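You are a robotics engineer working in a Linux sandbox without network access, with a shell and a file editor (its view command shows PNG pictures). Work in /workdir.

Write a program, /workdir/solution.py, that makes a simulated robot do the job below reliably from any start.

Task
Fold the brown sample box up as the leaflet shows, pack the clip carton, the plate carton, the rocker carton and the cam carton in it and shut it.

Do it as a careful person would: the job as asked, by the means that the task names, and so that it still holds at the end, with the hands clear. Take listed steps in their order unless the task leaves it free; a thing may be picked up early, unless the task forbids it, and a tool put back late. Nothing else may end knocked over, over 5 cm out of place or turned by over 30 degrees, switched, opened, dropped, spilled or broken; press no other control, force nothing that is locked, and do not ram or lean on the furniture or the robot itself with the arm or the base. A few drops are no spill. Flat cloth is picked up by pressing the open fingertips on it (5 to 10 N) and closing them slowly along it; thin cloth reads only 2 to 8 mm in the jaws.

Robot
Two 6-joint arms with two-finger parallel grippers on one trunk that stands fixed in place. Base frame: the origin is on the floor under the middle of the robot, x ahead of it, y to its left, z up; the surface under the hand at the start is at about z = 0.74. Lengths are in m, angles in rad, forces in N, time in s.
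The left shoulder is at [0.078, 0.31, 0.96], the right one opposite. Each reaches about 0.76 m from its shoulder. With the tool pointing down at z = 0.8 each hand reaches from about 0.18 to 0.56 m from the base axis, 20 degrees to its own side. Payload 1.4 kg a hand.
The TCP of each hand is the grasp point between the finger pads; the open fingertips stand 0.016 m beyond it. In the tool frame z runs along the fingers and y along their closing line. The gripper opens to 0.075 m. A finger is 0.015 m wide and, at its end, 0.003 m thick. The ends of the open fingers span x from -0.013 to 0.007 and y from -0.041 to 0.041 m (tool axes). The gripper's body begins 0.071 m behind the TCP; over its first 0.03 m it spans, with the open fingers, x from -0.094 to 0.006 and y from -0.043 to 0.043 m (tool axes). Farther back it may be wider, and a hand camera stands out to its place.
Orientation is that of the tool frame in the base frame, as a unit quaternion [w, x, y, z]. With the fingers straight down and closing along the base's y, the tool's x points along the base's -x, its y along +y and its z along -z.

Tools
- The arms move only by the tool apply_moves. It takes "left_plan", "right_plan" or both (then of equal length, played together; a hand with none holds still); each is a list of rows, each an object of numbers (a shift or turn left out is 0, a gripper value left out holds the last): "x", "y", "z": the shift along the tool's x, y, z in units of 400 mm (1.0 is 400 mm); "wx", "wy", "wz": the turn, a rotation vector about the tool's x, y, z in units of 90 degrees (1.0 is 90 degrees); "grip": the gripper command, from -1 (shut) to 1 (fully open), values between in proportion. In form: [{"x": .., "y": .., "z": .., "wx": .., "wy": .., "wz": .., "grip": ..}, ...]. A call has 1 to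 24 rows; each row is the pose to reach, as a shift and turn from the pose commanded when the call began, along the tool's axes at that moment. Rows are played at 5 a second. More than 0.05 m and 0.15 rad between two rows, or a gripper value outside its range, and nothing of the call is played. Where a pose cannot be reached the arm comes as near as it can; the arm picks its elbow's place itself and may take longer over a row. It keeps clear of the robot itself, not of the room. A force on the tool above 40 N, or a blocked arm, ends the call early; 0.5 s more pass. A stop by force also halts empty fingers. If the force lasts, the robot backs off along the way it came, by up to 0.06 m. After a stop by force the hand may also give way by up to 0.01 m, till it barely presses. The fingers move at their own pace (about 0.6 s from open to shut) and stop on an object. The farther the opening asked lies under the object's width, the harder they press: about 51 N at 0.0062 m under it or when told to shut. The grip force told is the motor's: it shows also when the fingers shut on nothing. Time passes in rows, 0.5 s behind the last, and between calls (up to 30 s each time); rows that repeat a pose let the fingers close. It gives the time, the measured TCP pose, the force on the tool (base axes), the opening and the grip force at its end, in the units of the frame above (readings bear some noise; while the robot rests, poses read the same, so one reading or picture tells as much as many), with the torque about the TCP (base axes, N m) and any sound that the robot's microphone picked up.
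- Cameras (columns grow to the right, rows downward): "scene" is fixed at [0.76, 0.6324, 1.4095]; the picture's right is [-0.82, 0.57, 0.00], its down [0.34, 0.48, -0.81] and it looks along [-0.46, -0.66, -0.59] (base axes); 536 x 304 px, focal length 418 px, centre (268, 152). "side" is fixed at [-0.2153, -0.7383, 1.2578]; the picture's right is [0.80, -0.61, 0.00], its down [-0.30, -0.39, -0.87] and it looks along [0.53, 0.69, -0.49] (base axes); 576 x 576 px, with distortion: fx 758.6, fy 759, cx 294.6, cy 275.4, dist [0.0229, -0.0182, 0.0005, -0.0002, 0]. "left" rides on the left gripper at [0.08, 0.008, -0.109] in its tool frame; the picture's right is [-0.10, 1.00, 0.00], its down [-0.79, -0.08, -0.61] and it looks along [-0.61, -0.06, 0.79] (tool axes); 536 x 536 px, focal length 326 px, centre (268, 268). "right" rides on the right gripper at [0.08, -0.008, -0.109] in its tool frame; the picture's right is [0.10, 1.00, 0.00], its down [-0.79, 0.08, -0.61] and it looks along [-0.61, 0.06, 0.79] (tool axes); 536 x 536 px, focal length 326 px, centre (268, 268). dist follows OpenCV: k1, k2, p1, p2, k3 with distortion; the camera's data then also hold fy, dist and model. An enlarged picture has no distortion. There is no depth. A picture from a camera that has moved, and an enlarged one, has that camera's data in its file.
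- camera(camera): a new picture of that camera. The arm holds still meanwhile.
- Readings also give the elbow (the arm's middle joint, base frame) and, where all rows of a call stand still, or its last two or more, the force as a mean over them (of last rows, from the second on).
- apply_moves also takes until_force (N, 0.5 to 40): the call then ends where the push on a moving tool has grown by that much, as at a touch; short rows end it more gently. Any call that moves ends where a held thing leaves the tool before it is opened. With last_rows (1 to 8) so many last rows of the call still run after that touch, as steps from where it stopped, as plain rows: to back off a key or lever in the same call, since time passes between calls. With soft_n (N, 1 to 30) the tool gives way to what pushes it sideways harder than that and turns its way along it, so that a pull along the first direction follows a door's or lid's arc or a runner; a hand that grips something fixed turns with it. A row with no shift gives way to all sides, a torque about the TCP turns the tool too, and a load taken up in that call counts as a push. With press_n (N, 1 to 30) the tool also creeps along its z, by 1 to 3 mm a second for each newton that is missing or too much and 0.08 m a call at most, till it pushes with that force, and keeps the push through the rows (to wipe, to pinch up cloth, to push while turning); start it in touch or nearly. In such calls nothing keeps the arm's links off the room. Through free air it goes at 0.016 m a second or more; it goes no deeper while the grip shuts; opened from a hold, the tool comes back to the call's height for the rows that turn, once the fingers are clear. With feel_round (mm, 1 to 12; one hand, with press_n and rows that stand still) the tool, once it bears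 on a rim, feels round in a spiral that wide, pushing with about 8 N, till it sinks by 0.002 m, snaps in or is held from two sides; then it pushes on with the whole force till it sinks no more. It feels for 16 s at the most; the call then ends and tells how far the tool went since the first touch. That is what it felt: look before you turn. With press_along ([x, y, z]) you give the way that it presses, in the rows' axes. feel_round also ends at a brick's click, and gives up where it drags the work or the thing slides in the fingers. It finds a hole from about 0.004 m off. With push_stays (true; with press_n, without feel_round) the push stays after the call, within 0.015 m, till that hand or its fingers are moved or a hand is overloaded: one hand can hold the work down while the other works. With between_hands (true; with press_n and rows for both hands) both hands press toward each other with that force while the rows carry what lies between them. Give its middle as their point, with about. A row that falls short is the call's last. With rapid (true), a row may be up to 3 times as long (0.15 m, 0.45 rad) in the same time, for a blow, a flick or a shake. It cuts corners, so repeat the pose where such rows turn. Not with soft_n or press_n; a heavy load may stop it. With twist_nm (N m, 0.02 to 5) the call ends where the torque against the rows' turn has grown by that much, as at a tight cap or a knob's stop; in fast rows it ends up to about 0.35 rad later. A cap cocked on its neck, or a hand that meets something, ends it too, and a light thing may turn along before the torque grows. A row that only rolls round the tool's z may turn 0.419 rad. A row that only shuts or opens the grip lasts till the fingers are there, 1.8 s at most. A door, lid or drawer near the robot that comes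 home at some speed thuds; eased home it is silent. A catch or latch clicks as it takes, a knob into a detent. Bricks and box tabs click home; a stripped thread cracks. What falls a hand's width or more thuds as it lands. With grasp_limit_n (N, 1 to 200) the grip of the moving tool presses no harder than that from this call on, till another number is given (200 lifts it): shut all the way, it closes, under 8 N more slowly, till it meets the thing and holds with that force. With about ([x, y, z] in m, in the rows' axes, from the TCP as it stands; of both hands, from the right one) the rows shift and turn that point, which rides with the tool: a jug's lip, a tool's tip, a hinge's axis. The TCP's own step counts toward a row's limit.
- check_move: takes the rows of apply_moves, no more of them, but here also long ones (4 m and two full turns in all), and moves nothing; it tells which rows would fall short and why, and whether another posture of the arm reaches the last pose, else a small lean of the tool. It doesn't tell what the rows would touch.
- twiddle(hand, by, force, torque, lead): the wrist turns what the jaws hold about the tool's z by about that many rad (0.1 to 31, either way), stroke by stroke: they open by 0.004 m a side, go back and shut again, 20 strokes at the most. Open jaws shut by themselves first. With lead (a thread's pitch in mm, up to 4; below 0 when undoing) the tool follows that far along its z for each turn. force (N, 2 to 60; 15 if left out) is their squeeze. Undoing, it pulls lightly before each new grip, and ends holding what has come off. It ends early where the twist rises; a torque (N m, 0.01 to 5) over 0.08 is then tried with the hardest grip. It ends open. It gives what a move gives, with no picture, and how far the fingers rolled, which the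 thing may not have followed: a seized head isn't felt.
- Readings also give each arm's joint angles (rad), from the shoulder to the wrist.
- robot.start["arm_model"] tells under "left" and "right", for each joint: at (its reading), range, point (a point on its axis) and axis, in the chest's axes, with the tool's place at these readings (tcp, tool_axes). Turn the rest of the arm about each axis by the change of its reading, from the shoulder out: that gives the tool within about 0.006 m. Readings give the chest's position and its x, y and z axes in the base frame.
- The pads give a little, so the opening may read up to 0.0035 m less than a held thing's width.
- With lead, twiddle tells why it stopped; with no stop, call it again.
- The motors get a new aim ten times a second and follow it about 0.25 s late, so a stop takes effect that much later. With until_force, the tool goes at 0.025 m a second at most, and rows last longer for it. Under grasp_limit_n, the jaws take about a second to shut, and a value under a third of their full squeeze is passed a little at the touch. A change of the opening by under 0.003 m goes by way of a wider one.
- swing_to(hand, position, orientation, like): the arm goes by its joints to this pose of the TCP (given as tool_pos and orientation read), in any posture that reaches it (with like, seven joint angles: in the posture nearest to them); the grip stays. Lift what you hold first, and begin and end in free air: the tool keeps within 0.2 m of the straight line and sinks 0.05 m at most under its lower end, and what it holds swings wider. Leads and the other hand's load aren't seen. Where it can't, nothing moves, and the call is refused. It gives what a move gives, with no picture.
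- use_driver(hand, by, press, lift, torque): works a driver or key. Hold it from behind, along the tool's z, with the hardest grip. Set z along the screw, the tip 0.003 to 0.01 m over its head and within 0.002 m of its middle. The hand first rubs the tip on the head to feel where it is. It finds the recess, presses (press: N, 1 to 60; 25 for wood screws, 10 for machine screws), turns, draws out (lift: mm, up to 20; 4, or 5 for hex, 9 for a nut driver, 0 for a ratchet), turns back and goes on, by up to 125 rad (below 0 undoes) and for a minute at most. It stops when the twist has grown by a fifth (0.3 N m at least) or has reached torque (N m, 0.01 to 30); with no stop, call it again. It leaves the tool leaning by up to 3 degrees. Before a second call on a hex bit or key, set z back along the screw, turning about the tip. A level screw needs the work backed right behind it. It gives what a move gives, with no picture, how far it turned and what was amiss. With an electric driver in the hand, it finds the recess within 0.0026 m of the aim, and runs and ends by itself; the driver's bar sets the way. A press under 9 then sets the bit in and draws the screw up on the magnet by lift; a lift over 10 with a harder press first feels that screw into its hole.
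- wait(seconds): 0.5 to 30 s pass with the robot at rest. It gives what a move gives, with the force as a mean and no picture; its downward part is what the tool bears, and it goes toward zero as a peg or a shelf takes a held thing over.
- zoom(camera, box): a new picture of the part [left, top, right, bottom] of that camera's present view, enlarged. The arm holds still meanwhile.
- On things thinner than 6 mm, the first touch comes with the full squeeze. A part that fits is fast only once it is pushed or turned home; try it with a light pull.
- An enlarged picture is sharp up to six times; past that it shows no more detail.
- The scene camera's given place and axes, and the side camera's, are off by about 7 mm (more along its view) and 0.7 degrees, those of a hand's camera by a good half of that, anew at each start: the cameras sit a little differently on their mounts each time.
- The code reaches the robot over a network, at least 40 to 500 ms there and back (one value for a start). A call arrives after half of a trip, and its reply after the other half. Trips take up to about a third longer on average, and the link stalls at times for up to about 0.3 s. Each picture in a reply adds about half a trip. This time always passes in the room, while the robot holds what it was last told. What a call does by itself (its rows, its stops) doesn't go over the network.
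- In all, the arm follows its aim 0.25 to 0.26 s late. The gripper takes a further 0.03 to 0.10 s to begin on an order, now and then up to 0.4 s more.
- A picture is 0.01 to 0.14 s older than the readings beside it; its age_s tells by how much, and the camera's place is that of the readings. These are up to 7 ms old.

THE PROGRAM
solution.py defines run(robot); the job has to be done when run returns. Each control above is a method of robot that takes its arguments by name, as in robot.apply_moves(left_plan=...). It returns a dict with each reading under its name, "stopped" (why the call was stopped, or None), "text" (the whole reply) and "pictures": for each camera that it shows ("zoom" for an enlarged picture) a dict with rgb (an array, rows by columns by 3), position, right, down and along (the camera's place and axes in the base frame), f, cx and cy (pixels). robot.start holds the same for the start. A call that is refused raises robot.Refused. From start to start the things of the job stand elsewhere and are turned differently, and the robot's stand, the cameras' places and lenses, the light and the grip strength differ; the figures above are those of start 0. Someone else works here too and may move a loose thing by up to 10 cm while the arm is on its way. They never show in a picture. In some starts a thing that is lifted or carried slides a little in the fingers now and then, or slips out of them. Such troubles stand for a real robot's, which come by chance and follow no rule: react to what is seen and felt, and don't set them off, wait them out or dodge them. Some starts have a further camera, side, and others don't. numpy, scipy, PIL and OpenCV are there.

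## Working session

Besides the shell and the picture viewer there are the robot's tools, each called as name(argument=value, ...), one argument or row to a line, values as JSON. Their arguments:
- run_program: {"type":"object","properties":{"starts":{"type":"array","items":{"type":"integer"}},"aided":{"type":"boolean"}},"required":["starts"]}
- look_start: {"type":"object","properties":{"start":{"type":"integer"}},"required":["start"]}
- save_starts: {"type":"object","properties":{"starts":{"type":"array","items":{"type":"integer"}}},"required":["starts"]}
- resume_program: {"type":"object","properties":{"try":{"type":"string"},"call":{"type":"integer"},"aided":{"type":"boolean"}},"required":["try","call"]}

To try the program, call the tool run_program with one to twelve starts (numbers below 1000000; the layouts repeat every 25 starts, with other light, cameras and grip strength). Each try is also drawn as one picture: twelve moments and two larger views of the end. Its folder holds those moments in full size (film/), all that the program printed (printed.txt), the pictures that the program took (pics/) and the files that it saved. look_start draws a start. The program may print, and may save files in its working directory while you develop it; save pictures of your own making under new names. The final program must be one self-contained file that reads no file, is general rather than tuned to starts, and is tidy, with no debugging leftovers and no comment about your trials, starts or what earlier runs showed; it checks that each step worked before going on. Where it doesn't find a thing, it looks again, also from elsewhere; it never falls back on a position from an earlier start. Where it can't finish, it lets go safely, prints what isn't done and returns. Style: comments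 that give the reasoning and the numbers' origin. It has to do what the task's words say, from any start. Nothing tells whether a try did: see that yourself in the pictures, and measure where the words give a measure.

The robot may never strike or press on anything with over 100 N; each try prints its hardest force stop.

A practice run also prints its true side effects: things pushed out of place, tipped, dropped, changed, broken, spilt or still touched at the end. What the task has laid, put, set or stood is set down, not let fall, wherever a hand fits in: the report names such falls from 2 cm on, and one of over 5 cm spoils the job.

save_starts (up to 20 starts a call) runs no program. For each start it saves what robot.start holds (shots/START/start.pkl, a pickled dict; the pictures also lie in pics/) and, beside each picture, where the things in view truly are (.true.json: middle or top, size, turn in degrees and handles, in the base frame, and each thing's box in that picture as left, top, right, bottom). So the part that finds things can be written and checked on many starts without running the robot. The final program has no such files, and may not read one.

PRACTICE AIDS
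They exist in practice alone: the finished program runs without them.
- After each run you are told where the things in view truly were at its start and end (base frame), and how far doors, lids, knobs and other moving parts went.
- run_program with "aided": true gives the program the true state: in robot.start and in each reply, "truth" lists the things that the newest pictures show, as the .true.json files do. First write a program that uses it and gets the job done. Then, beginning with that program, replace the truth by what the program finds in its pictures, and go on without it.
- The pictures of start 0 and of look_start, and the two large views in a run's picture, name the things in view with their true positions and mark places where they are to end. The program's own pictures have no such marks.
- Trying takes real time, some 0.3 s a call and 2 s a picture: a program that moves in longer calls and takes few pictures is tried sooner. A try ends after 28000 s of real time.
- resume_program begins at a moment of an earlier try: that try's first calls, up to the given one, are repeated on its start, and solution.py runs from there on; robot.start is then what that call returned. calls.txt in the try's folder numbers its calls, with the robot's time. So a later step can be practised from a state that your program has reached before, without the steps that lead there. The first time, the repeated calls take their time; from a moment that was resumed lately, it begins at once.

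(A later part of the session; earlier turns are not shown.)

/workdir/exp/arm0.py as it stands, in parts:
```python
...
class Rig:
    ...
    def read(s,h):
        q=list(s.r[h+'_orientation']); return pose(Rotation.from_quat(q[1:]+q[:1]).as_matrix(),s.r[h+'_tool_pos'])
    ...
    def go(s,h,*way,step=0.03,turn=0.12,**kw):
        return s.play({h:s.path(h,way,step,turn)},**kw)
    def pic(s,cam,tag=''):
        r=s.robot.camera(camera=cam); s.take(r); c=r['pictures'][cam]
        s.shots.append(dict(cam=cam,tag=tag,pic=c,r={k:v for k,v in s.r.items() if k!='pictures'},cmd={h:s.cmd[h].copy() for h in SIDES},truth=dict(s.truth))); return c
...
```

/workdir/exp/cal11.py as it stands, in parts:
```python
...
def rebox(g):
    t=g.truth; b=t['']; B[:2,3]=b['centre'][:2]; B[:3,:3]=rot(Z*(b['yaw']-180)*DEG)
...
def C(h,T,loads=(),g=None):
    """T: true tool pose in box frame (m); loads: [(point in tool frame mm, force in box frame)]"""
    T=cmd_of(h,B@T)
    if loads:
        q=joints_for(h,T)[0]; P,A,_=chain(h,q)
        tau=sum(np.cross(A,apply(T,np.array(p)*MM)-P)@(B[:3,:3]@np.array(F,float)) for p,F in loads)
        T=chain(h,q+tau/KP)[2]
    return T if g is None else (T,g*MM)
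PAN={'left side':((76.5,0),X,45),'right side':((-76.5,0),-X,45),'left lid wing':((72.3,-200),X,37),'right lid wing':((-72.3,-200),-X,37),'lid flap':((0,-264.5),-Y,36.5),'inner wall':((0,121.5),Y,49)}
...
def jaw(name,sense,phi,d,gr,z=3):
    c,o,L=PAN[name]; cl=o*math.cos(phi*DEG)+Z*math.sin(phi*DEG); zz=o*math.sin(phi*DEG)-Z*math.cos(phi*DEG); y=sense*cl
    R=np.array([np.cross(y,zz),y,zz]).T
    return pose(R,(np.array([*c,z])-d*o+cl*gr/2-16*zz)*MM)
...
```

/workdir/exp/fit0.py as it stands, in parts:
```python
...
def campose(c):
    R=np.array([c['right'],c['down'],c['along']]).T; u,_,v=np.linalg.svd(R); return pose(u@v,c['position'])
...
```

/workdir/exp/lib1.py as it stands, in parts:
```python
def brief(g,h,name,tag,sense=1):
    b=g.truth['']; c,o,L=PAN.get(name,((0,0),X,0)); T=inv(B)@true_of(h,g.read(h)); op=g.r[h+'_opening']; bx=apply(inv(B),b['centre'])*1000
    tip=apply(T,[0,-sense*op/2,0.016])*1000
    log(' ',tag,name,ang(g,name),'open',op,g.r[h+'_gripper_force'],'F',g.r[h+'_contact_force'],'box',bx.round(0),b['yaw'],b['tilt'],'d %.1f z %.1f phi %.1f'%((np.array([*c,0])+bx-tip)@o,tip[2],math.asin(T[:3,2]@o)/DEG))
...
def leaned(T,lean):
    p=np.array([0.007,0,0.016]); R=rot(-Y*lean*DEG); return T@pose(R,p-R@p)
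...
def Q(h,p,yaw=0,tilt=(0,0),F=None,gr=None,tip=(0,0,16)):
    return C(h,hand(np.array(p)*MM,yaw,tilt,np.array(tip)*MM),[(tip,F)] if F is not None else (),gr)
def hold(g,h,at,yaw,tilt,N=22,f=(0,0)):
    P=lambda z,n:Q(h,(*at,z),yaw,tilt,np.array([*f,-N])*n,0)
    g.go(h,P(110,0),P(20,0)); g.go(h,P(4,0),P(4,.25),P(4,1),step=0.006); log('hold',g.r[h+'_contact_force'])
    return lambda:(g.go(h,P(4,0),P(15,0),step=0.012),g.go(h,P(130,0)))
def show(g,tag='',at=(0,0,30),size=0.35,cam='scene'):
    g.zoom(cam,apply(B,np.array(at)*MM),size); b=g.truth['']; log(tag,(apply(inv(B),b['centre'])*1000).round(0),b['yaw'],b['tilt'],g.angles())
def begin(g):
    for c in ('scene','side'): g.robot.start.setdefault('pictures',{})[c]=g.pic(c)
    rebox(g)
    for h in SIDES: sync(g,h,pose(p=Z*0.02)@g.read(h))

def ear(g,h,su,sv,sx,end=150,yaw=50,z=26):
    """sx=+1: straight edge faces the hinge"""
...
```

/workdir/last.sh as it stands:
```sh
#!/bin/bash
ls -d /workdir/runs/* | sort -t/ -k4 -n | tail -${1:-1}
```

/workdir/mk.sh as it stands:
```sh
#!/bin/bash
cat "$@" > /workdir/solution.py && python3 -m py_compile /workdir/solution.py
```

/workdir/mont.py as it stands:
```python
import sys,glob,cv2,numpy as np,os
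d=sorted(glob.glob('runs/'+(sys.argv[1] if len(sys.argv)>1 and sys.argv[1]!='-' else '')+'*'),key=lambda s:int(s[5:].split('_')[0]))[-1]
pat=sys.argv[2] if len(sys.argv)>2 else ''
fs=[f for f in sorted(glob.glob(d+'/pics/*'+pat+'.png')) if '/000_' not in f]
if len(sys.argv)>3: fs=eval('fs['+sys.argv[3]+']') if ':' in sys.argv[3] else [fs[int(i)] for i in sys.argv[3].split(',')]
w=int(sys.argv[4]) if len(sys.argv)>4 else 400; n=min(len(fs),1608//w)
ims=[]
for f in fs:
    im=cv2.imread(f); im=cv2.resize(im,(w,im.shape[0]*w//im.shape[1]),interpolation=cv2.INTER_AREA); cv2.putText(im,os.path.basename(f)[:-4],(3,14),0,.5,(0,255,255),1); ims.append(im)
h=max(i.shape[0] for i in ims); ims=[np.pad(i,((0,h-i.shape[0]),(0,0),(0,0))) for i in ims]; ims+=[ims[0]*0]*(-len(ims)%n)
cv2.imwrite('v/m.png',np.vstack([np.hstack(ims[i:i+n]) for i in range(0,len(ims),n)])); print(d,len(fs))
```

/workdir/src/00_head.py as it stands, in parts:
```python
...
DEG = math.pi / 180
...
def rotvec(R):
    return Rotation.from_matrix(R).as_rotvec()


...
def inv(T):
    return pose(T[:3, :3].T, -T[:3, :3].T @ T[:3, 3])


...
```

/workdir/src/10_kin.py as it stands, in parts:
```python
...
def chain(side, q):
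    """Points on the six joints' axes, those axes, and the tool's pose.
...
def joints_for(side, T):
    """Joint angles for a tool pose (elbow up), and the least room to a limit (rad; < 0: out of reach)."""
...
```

```bash
cd /workdir && cat $(./last.sh)/log.txt | cut -c1-260; python3 mont.py - '' 2:14 320
```

```text
hold [0.5, -0.5, 21.4]
  OUT OF REACH left -0.07313020403408532
gripped [ 0. -0.  2.] 179.0 0 {'right back ear': -0.7, 'left back ear': -0.8, 'left front ear': -0.8}
swept {'right side': 81.1, 'right front ear': -0.7, 'left side': 74.7, 'left back ear': -0.8, 'left front ear': -0.8}
  OUT OF REACH left -0.08358035444026668
  NOTE left hand out of reach, approached as far as the arm can: row 3 (row 3: joint 4 at its end (1 is at the shoulder); short by 0.01 m and 0.0 rad)
gripped [ 0. -0.  2.] 179.0 0 {'right back ear': -0.7, 'right front ear': 31.9, 'left back ear': -0.8}
swept {'right side': 70.6, 'right back ear': -0.7, 'right front ear': 159.9, 'left back ear': -0.8}
hold [-1.5, 1.5, 22.3]
gripped [1. 0. 4.] 179.0 2 {'right front ear': 82.5, 'front wall': 1.8, 'back wall': -1.4, 'left side': 84.6, 'left back ear': 50.6, 'left front ear': -0.7}
swept {'right side': 70.2, 'right back ear': -0.7, 'right front ear': 82.5, 'left side': 66.9, 'left back ear': 147.1, 'left front ear': -0.7}
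gripped [1. 0. 2.] 179.0 0 {'right side': 80.9, 'right back ear': 32.6, 'right front ear': 82.5, 'left front ear': -0.7}
swept {'right side': 67.9, 'right back ear': 162.7, 'right front ear': 82.5, 'left side': 69.5, 'left back ear': 76.0, 'left front ear': -0.7}
ears [ 1. -1.  2.] 179.0 0 {'right side': 67.5, 'right back ear': 84.4, 'right front ear': 82.4, 'left side': 69.5, 'left back ear': 76.0, 'left front ear': -0.7}
{'right side': 67.5, 'right back ear': 84.4, 'right front ear': 82.4, 'left side': 69.5, 'left front ear': -0.7}
  pinched inner wall 0.2 open 0.0693 14.1 F [-0.1, 1.6, 23.0] box [-0.  2.  2.] 179.0 0 d 23.0 z 0.2 phi -2.5
  F18 N22 step5 phi38 expect 53 64 inner wall 55.0 open 0.0546 7.1 F [0.6, 3.7, 19.9] box [ 1. -1.  2.] 179.0 0 d 21.5 z -0.4 phi 36.0
  released inner wall 24.4 open 0.0744 0.1 F [-0.7, -0.4, 0.0] box [ 0. -8.  2.] 179.0 0 d 15.3 z 72.1 phi 10.1
{'right side': 67.5, 'right back ear': 83.9, 'right front ear': 82.1, 'wall top': 2.3, 'left side': 69.5, 'inner wall': 24.4, 'left front ear': -0.7}
 [ 0. -0.  2.] 179.0 0 {'right side': 67.5, 'right back ear': 83.9, 'right front ear': 82.1, 'wall top': 2.3, 'left side': 69.5, 'inner wall': 24.4, 'left front ear': -0.7}
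runs/022_start11 12
```

View /workdir/v/m.png

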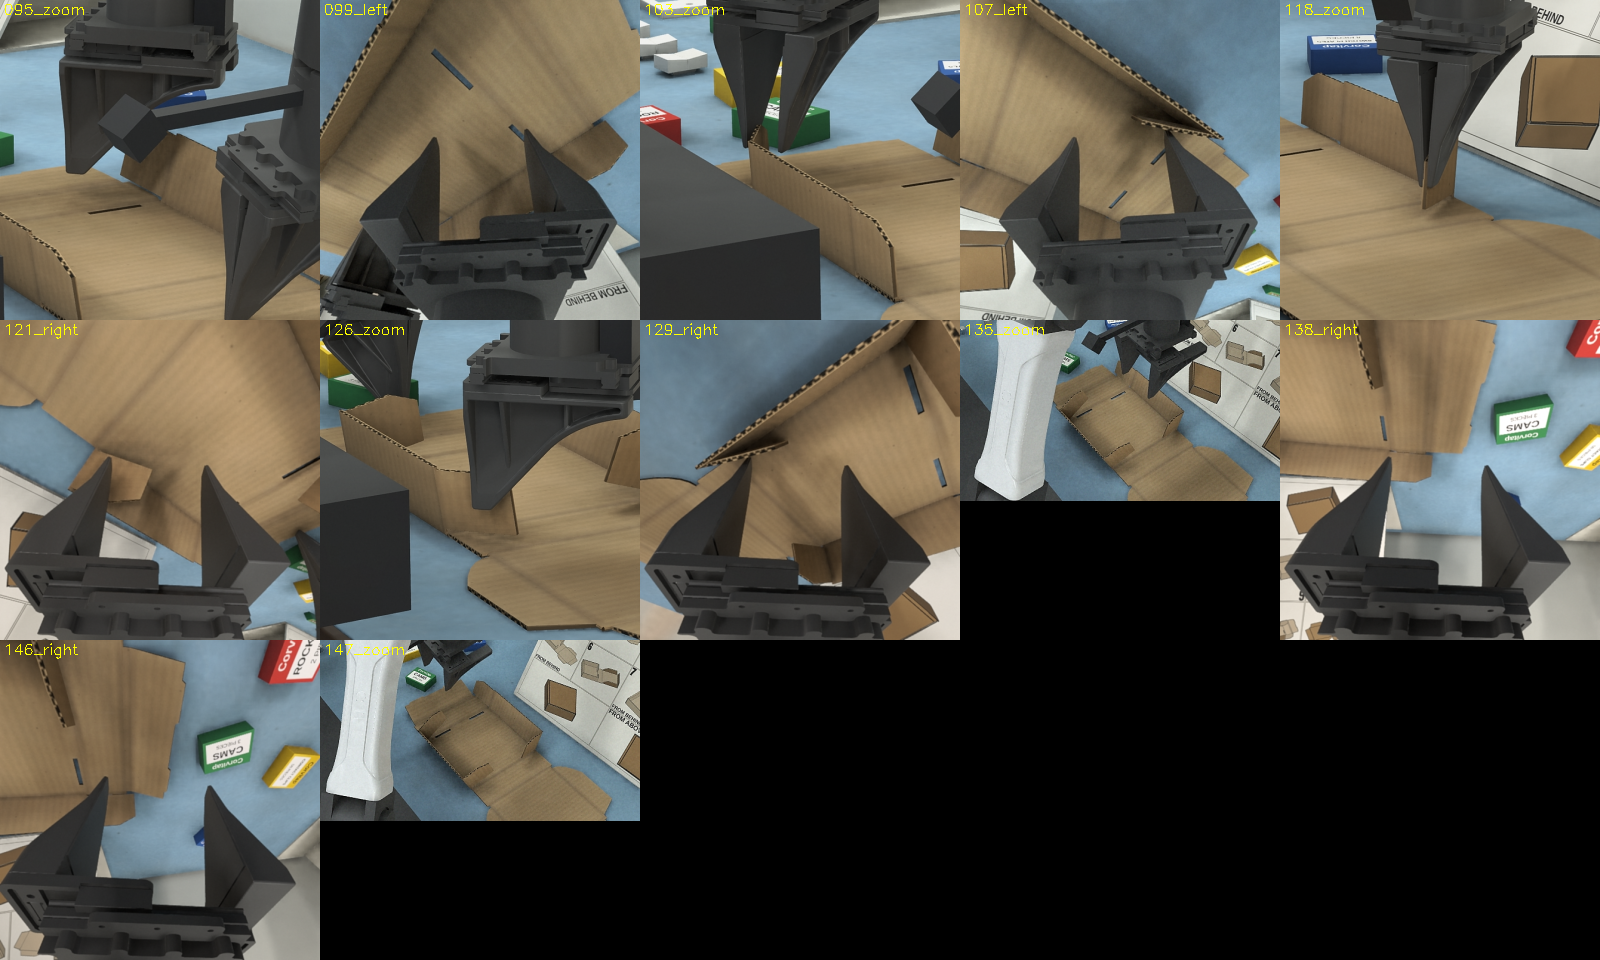

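```bash
cd /workdir && cat >> exp/lib1.py <<'E'
def roll(g,h,lean=15):
    def P(v,z,phi,gr=0,F=(0,0),c=None):
        """inner tip at (v,z) from the front hinge"""
        T=leaned(jaw('front',1,phi,-v,gr,z),lean); return C(h,T,[((7,-gr/2,16),(0,*F))],gr if c is None else c)
    def look(t): show(g,t,(0,76,40),0.25,'side'); brief(g,h,'front','',1)
    g.go(h,P(110,80,-35),P(110,4,-35)); g.go(h,P(87,4,-35),step=0.008)
    way=[]
    for b in np.arange(10,91,10)*DEG:
        r=np.interp(b,[0,math.pi/2],[86,74]); way.append(P(r*math.cos(b),2+r*math.sin(b),np.interp(b/DEG,[30,90],[-35,-12]),F=(-3*math.sin(b)-1*math.cos(b),3*math.cos(b))))
    g.go(h,*way[:4],step=0.015); look('40'); g.go(h,*way[4:],step=0.015); look('90')
    g.go(h,P(-15,70,-8,F=(-5,-2)),P(-28,62,-4,F=(-4,-4)),P(-35,55,0,F=(-3,-5)),step=0.008); look('over')
    g.go(h,P(-35,55,0,56,F=(-3,-5)),step=0.006); look('open')
    g.go(h,P(-35,38,0,50,F=(0,-5)),P(-28,25,0,34,F=(0,-3)),step=0.005); look('down')
    g.go(h,P(-8.5,18,0,10),P(-8.5,18,0,10,c=0),P(-8.5,18,0,10,c=0),step=0.004,grasp_limit_n=40); look('shut')
    g.go(h,P(-23,18,0,40),P(-23,100,0,40)); look('free')
PAN['front']=((0,76.5),Y,45)
E
cat > exp/e9.py <<'E'
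def main(g):
    begin(g)
    g.go('right',Q('right',(50,-80,120)))
    rel=hold(g,'left',(-20,112),-60,(15,-42))
    ear(g,'right',1,1,-1,end=160); g.go('right',Q('right',(50,-50,150))); rel();  show(g,'ears'); rebox(g)
    rel=hold(g,'right',(0,-30),0,(0,30),N=25)
    roll(g,'left'); rel(); g.pic('left'); g.pic('right'); show(g)
E
./mk.sh src/00_head.py src/10_kin.py exp/arm0.py exp/cal11.py exp/lib1.py exp/e9.py; tail -1 runs/022*/calls.txt
```

```text
116 273.4 s zoom
```

resume_program(
  try="022_start11",
  call=116,
  aided=true,
)

```text
start 11: the program ran to its end; ended at 336 s after 42 calls; force stops 1, the hardest at 40 N; side effects: none; picture: runs/023_start11/film.png
truly, at the start (base frame, m): brown sample box middle [0.326, -0.135, 0.741], turned 179.0 degrees; clip carton middle [0.424, 0.205, 0.75], turned -6.0 degrees; brown sample box inside top [0.326, -0.136, 0.743], turned 179.0 degrees; plate carton middle [0.568, 0.138, 0.75], turned 155.0 degrees; rocker carton middle [0.296, 0.133, 0.75], turned -175.0 degrees; cam carton middle [0.393, 0.101, 0.75], turned -72.0 degrees; brown sample box right front ear middle [0.228, -0.032, 0.741], turned to -0.0 degrees (shut 90.0, open 0.0); rocker middle [0.405, 0.303, 0.747], turned -84.0 degrees; brown sample box front wall middle [0.327, -0.035, 0.741], turned to -0.0 degrees (shut 90.0, open 0.0); brown sample box wall top middle [0.328, -0.01, 0.741], turned to -0.0 degrees (shut 90.0, open 0.0); dimmer knob middle [0.33, 0.35, 0.747], turned -90.0 degrees; brown sample box right side middle [0.227, -0.134, 0.741], turned to 0.0 degrees (shut 90.0, open 0.0); brown sample box inner wall middle [0.328, 0.016, 0.741], turned to 0.0 degrees (shut 90.0, open 0.0); rocker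 middle [0.405, 0.359, 0.747], turned -94.0 degrees; lamp lens middle [0.33, 0.41, 0.746], turned -90.0 degrees; rocker middle [0.405, 0.415, 0.747], turned -87.0 degrees
truly, at the end (base frame, m): brown sample box middle [0.421, -0.102, 0.742], turned 157.0 degrees; clip carton middle [0.424, 0.205, 0.75], turned -6.0 degrees; brown sample box inside top [0.42, -0.103, 0.743], turned 157.0 degrees; plate carton middle [0.568, 0.138, 0.75], turned 155.0 degrees; rocker carton middle [0.296, 0.133, 0.75], turned -175.0 degrees; cam carton middle [0.391, 0.1, 0.75], turned -74.0 degrees; brown sample box right side middle [0.342, -0.069, 0.763], turned to 67.6 degrees (shut 90.0, open 0.0); brown sample box right front ear middle [0.397, -0.004, 0.773], turned to 74.9 degrees (shut 90.0, open 0.0); brown sample box right back ear middle [0.335, -0.148, 0.772], turned to 83.7 degrees (shut 90.0, open 0.0); brown sample box left back ear middle [0.45, -0.204, 0.772], turned to 67.4 degrees (shut 90.0, open 0.0); brown sample box back wall middle [0.383, -0.193, 0.742], turned to 0.3 degrees (shut 90.0, open 0.0); brown sample box front wall middle [0.459, -0.01, 0.742], turned to -0.3 degrees (shut 90.0, open 0.0); brown sample box wall top middle [0.469, 0.014, 0.742], turned to -0.2 degrees (shut 90.0, open 0.0); brown sample box left side middle [0.501, -0.135, 0.762], turned to 62.2 degrees (shut 90.0, open 0.0); brown sample box lid middle [0.347, -0.28, 0.742], turned to -0.2 degrees (shut 90.0, open 0.0); brown sample box inner wall middle [0.478, 0.036, 0.748], turned to 18.7 degrees (shut 90.0, open 0.0)
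truly, parts that move: brown sample box right front ear turns from 90 (shut) to 0 (open) degrees: -0 at the start, -0.7 to 159.9 on the way, 74.9 at the end; brown sample box front wall turns from 90 (shut) to 0 (open) degrees: -0 at the start, -9.1 to 1.8 on the way, -0.3 at the end; brown sample box wall top turns from 90 (shut) to 0 (open) degrees: -0 at the start, -3.8 to 5.7 on the way, -0.2 at the end; brown sample box right side turns from 90 (shut) to 0 (open) degrees: 0 at the start, 0 to 87 on the way, 67.6 at the end; brown sample box inner wall turns from 90 (shut) to 0 (open) degrees: 0 at the start, -0.1 to 55 on the way, 18.7 at the end; brown sample box right back ear turns from 90 (shut) to 0 (open) degrees: -0.7 at the start, -0.7 to 162.7 on the way, 83.7 at the end; brown sample box back wall turns from 90 (shut) to 0 (open) degrees: 0.1 at the start, -1.4 to 3.7 on the way, 0.3 at the end; brown sample box left side turns from 90 (shut) to 0 (open) degrees: 74.7 at the start, 62.2 to 84.6 on the way, 62.2 at the end
```

```bash
cd /workdir && cat $(./last.sh)/log.txt | sed "s/'//g; s/right /R/g; s/left /L/g" | cut -c1-260; python3 mont.py - '' 4:16 400
```

```text
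hold [-1.9, 2.6, 23.7]
  NOTE the Lforearm leant on something, up to 16 N
  NOTE Rhand out of reach, approached as far as the arm can: row 4 (row 4: the arm would meet the other arm; short by 0.006 m and 0.0 rad)
  NOTE the Lforearm leant on something, up to 18 N
gripped [ 0. -0.  2.] 179.0 0 {inner wall: 24.4, wall top: 2.3, Rfront ear: 82.1, Lfront ear: -0.7, Rside: 67.5, Lside: 69.5, Rback ear: 83.9, Lback ear: 75.5}
  NOTE Rhand out of reach, approached as far as the arm can: row 1 (row 1: the arm would meet the other arm; short by 0.006 m and 0.017 rad)
  NOTE the Lforearm leant on something, up to 18 N
  NOTE Rhand out of reach, approached as far as the arm can: row 1 (row 1: the arm would meet the other arm; short by 0.028 m and 0.052 rad)
  NOTE the Lforearm leant on something, up to 16 N
swept {inner wall: 24.4, wall top: 2.3, Rfront ear: 82.1, Lfront ear: -0.7, Rside: 67.5, Lside: 69.5, Rback ear: 83.9, Lback ear: 75.5}
  NOTE Rhand out of reach, approached as far as the arm can: row 1 (row 1: the arm would meet the other arm; short by 0.024 m and 0.035 rad)
  NOTE the Lforearm leant on something, up to 16 N
  NOTE the Lforearm leant on something, up to 16 N
ears [ 0. -0.  2.] 179.0 0 {inner wall: 24.4, wall top: 2.3, Rfront ear: 82.1, Lfront ear: -0.7, Rside: 67.5, Lside: 69.5, Rback ear: 83.9, Lback ear: 75.5}
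  stopped: stopped in row 9 (Rhand): the force on the tool passed its limit at 40 N (the readings are from after the stop); the commanded pose is now the me
hold [-3.7, -2.7, 29.3]
40 [ 9. 20.  5.] -180.0 2 {inner wall: 18.2, wall top: -0.6, front wall: -1.6, Rfront ear: 81.9, Lfront ear: -0.7, Rside: 67.5, Lside: 70.3, Rback ear: 83.8, Lback ear: 85.6, back wall: 2.6}
   front None open 0.0 21.0 F [-1.1, 0.0, -0.6] box [ 9. 20.  5.] -180.0 2 d -24.1 z 67.3 phi -34.8
90 [ 9. 20.  5.] -180.0 3 {wall top: -0.6, front wall: -1.6, Rfront ear: 81.9, Lfront ear: -0.7, Rside: 67.5, Lside: 70.3, Rback ear: 83.8, Lback ear: 85.7, back wall: 2.8}
   front None open 0.0 20.8 F [-2.6, 2.7, -0.3] box [ 9. 20.  5.] -180.0 3 d 40.7 z 84.9 phi -16.4
over [ 9. 20.  5.] -180.0 3 {wall top: -0.6, front wall: -1.6, Rfront ear: 81.9, Lfront ear: -0.7, Rside: 67.5, Lside: 70.3, Rback ear: 83.8, Lback ear: 85.8, back wall: 2.9}
   front None open 0.0 20.7 F [0.8, -2.5, -0.1] box [ 9. 20.  5.] -180.0 3 d 71.6 z 43.8 phi -3.3
open [ 9. 20.  5.] -180.0 3 {inner wall: 18.2, wall top: -0.6, front wall: -1.6, Rfront ear: 81.9, Lfront ear: -0.7, Rside: 67.5, Lside: 70.3, Rback ear: 83.8, Lback ear: 85.8, back wall: 3.0}
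   front None open 0.0564 0.1 F [1.3, -2.1, -0.4] box [ 9. 20.  5.] -180.0 3 d 68.7 z 37.7 phi -1.9
down [10. 20.  5.] -180.0 3 {inner wall: 18.3, wall top: -0.6, front wall: -1.6, Rfront ear: 74.9, Lfront ear: -0.7, Rside: 67.6, Lside: 70.2, Rback ear: 83.8, Lback ear: 85.9, back wall: 3.1}
   front None open 0.0381 0.1 F [-4.8, 5.2, 0.8] box [10. 20.  5.] -180.0 3 d 46.5 z 14.9 phi 1.1
shut [10. 20.  5.] -180.0 3 {inner wall: 18.3, front wall: -1.6, Rfront ear: 74.9, Lfront ear: -0.7, Rside: 67.6, Lside: 70.2, Rback ear: 83.8, Lback ear: 85.9, back wall: 3.1}
   front None open 0.0 26.7 F [1.3, 0.1, 0.3] box [10. 20.  5.] -180.0 3 d 24.5 z 13.2 phi 0.1
free [10. 20.  5.] -180.0 3 {inner wall: 18.3, front wall: -1.6, Rfront ear: 74.9, Rside: 67.6, Lside: 70.3, Rback ear: 83.8, Lback ear: 85.8, back wall: 3.0}
   front None open 0.0399 0.0 F [-1.0, 1.4, -1.1] box [10. 20.  5.] -180.0 3 d 44.5 z 94.3 phi 0.1
  stopped: stopped in row 4 (Rhand): the held thing Lthe tool; the commanded pose is now the measured one
 [39. 30.  2.] 157.0 0 {inner wall: 18.7, Rfront ear: 74.9, Rside: 67.6, Lside: 62.2, Rback ear: 83.7, Lback ear: 67.4}
runs/023_start11 12
```

View /workdir/v/m.png

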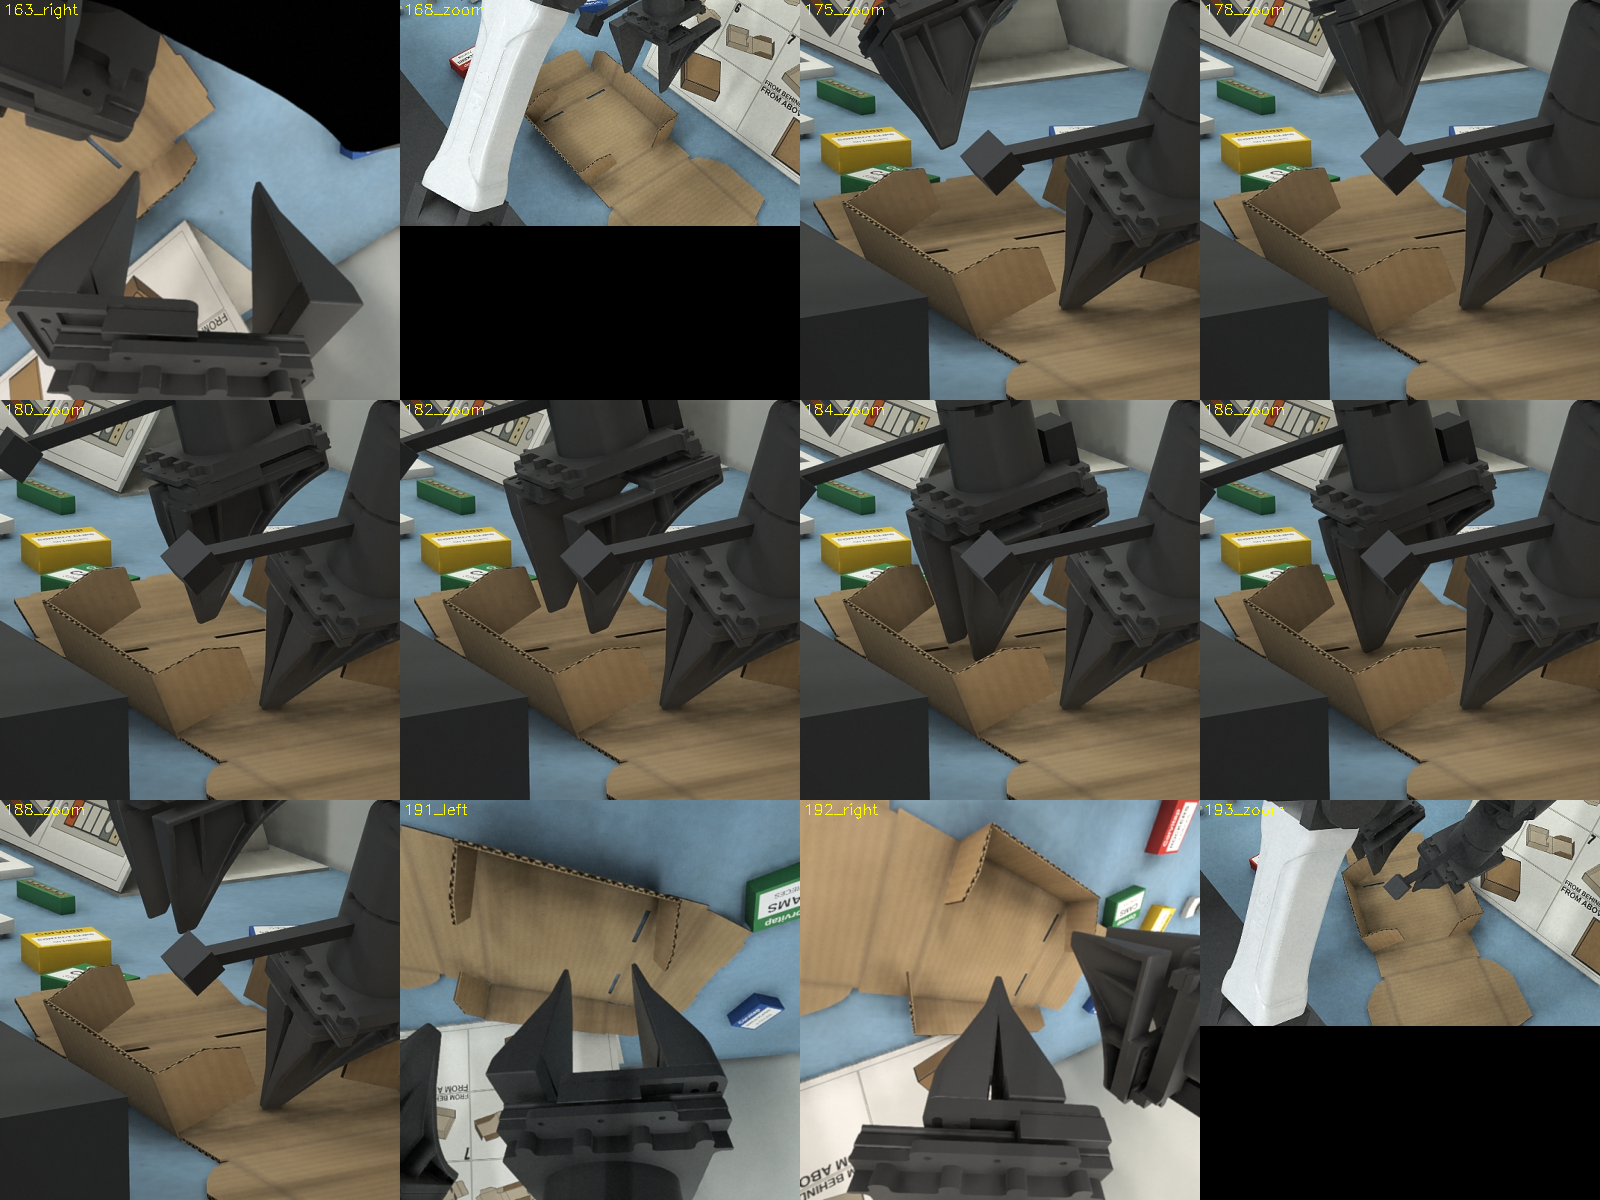

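```bash
cd /workdir && grep -n -B1 swing runs/023*/calls.txt | cut -c1-80 | tail -8; cat > t9.py <<'E'
for f in ('src/00_head.py','src/10_kin.py','exp/fit0.py'): exec(open(f).read())
import pickle,sys
np.set_printoptions(precision=2,suppress=True,linewidth=200)
S=[s for s in pickle.load(open('runs/006_start11/shots.pkl','rb')) if s['tag']=='cal']
for h in ('left','right'):
    Ms=[];D=[];E=[]
    for s in S:
        if s['cam']!=h: continue
        j=np.array(s['r'][h+'_joint angles'])[[0,1,3,4,5,6]]; j[4]-=math.pi/2
        if h=='left': j*=[-1,1,1,1,-1,-1]
        T=chain(h,j)[2]; M=inv(T)@campose(s['pic']); Ms.append(np.r_[M[:3,3],rotvec(M[:3,:3])]*1000); D.append((np.array(s['r'][h+'_tool_pos'])-T[:3,3])*1000)
        E.append((j-joints_for(h,s['cmd'][h])[0])*1000)
    print(h,len(Ms),np.mean(Ms,0),np.std(Ms,0),np.mean(D,0),np.std(D,0)); print(np.mean(E,0),np.std(E,0),np.abs(E).max(0))
for k in (0,3,7,12):
    r=pickle.load(open(f'shots/{k}/start.pkl','rb'))
    for h in ('left','right'):
        j=np.array(r[h+'_joint angles'])[[0,1,3,4,5,6]]; j[4]-=math.pi/2
        if h=='left': j*=[-1,1,1,1,-1,-1]
        T=chain(h,j)[2]; M=inv(T)@campose(r['pictures'][h]); print(k,h,np.r_[M[:3,3],rotvec(M[:3,:3])]*1000,r['pictures'][h]['f'],T[:3,3],r['chest position'])
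E
python3 t9.py; python3 - <<'E'
import cv2,glob,numpy as np
a=cv2.imread('/workdir/shots/11/pics/000_side.png'); b=cv2.imread('/workdir/shots/7/pics/000_side.png'); c=cv2.imread(sorted(glob.glob('/workdir/runs/023*/pics/*side.png'))[-1])
print(glob.glob('/workdir/runs/023*/film/*'))
E
```

```text
64-64 168.0 s camera
65:65 169.0 s swing_to
66:66 169.9 s swing_to
--
118-118 273.8 s camera
119:119 274.8 s swing_to
120:120 275.7 s swing_to
left 22 [  78.73    6.99 -108.68 -496.71 -546.72 1602.09] [0.81 1.04 0.49 1.58 1.34 1.46] [ 0.01  0.03 -0.04] [0.26 0.24 0.37]
[ 1.36  4.36 -8.76 16.93 11.16  2.82] [2.98 9.3  8.61 7.03 6.3  4.8 ] [ 6.93 19.65 22.13 27.4  21.8  11.75]
right 22 [  80.15   -7.61 -109.94 -534.45 -483.78 1415.45] [0.35 0.42 0.23 1.06 1.33 1.07] [-0.07 -0.   -0.05] [0.27 0.28 0.22]
[-5.99 -7.21  6.87 -8.87  1.69 22.07] [18.07 20.24 29.85 26.85 17.46 34.74] [ 39.66  53.47  84.18  67.33  65.07 109.85]
0 left [  78.79    7.78 -109.74 -495.92 -547.37 1600.05] 326.3 [0.35 0.49 0.95] [0.0, 0.0001, 0.9601]
0 right [  80.1    -7.61 -110.25 -533.09 -484.61 1415.45] 326.3 [ 0.29 -0.17  1.01] [0.0, 0.0001, 0.9601]
3 left [  79.94    6.91 -110.14 -495.37 -547.91 1602.99] 326.3 [0.3  0.14 1.02] [-0.0001, -0.0, 0.9599]
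3 right [  80.13   -7.83 -110.18 -533.98 -480.28 1416.1 ] 326.3 [ 0.35 -0.17  0.95] [-0.0001, -0.0, 0.9599]
7 left [  79.02    8.5  -110.46 -495.4  -547.19 1603.47] 326.3 [0.27 0.45 1.01] [-0.0001, -0.0, 0.9599]
7 right [  80.32   -7.77 -109.87 -531.98 -484.09 1414.62] 326.3 [ 0.29 -0.17  1.02] [-0.0001, -0.0, 0.9599]
12 left [  80.81    9.07 -109.64 -498.08 -548.59 1603.07] 326.3 [0.26 0.3  0.97] [0.0001, 0.0001, 0.9602]
12 right [  80.24   -8.18 -109.95 -533.04 -483.7  1417.34] 326.3 [0.27 0.05 0.95] [0.0001, 0.0001, 0.9602]
['/workdir/runs/023_start11/film/11_336s.png', '/workdir/runs/023_start11/film/07_267s.png', '/workdir/runs/023_start11/film/08_274s.png', '/workdir/runs/023_start11/film/05_224s.png', '/workdir/runs/023_start11/film/01_168s.png', '/workdir/runs/023_start11/film/03_199s.png', '/workdir/runs/023_start11/film/02_188s.png', '/workdir/runs/023_start11/film/09_288s.png', '/workdir/runs/023_start11/film/06_252s.png', '/workdir/runs/023_start11/film/04_212s.png', '/workdir/runs/023_start11/film/10_320s.png', '/workdir/runs/023_start11/film/00_147s.png']
```

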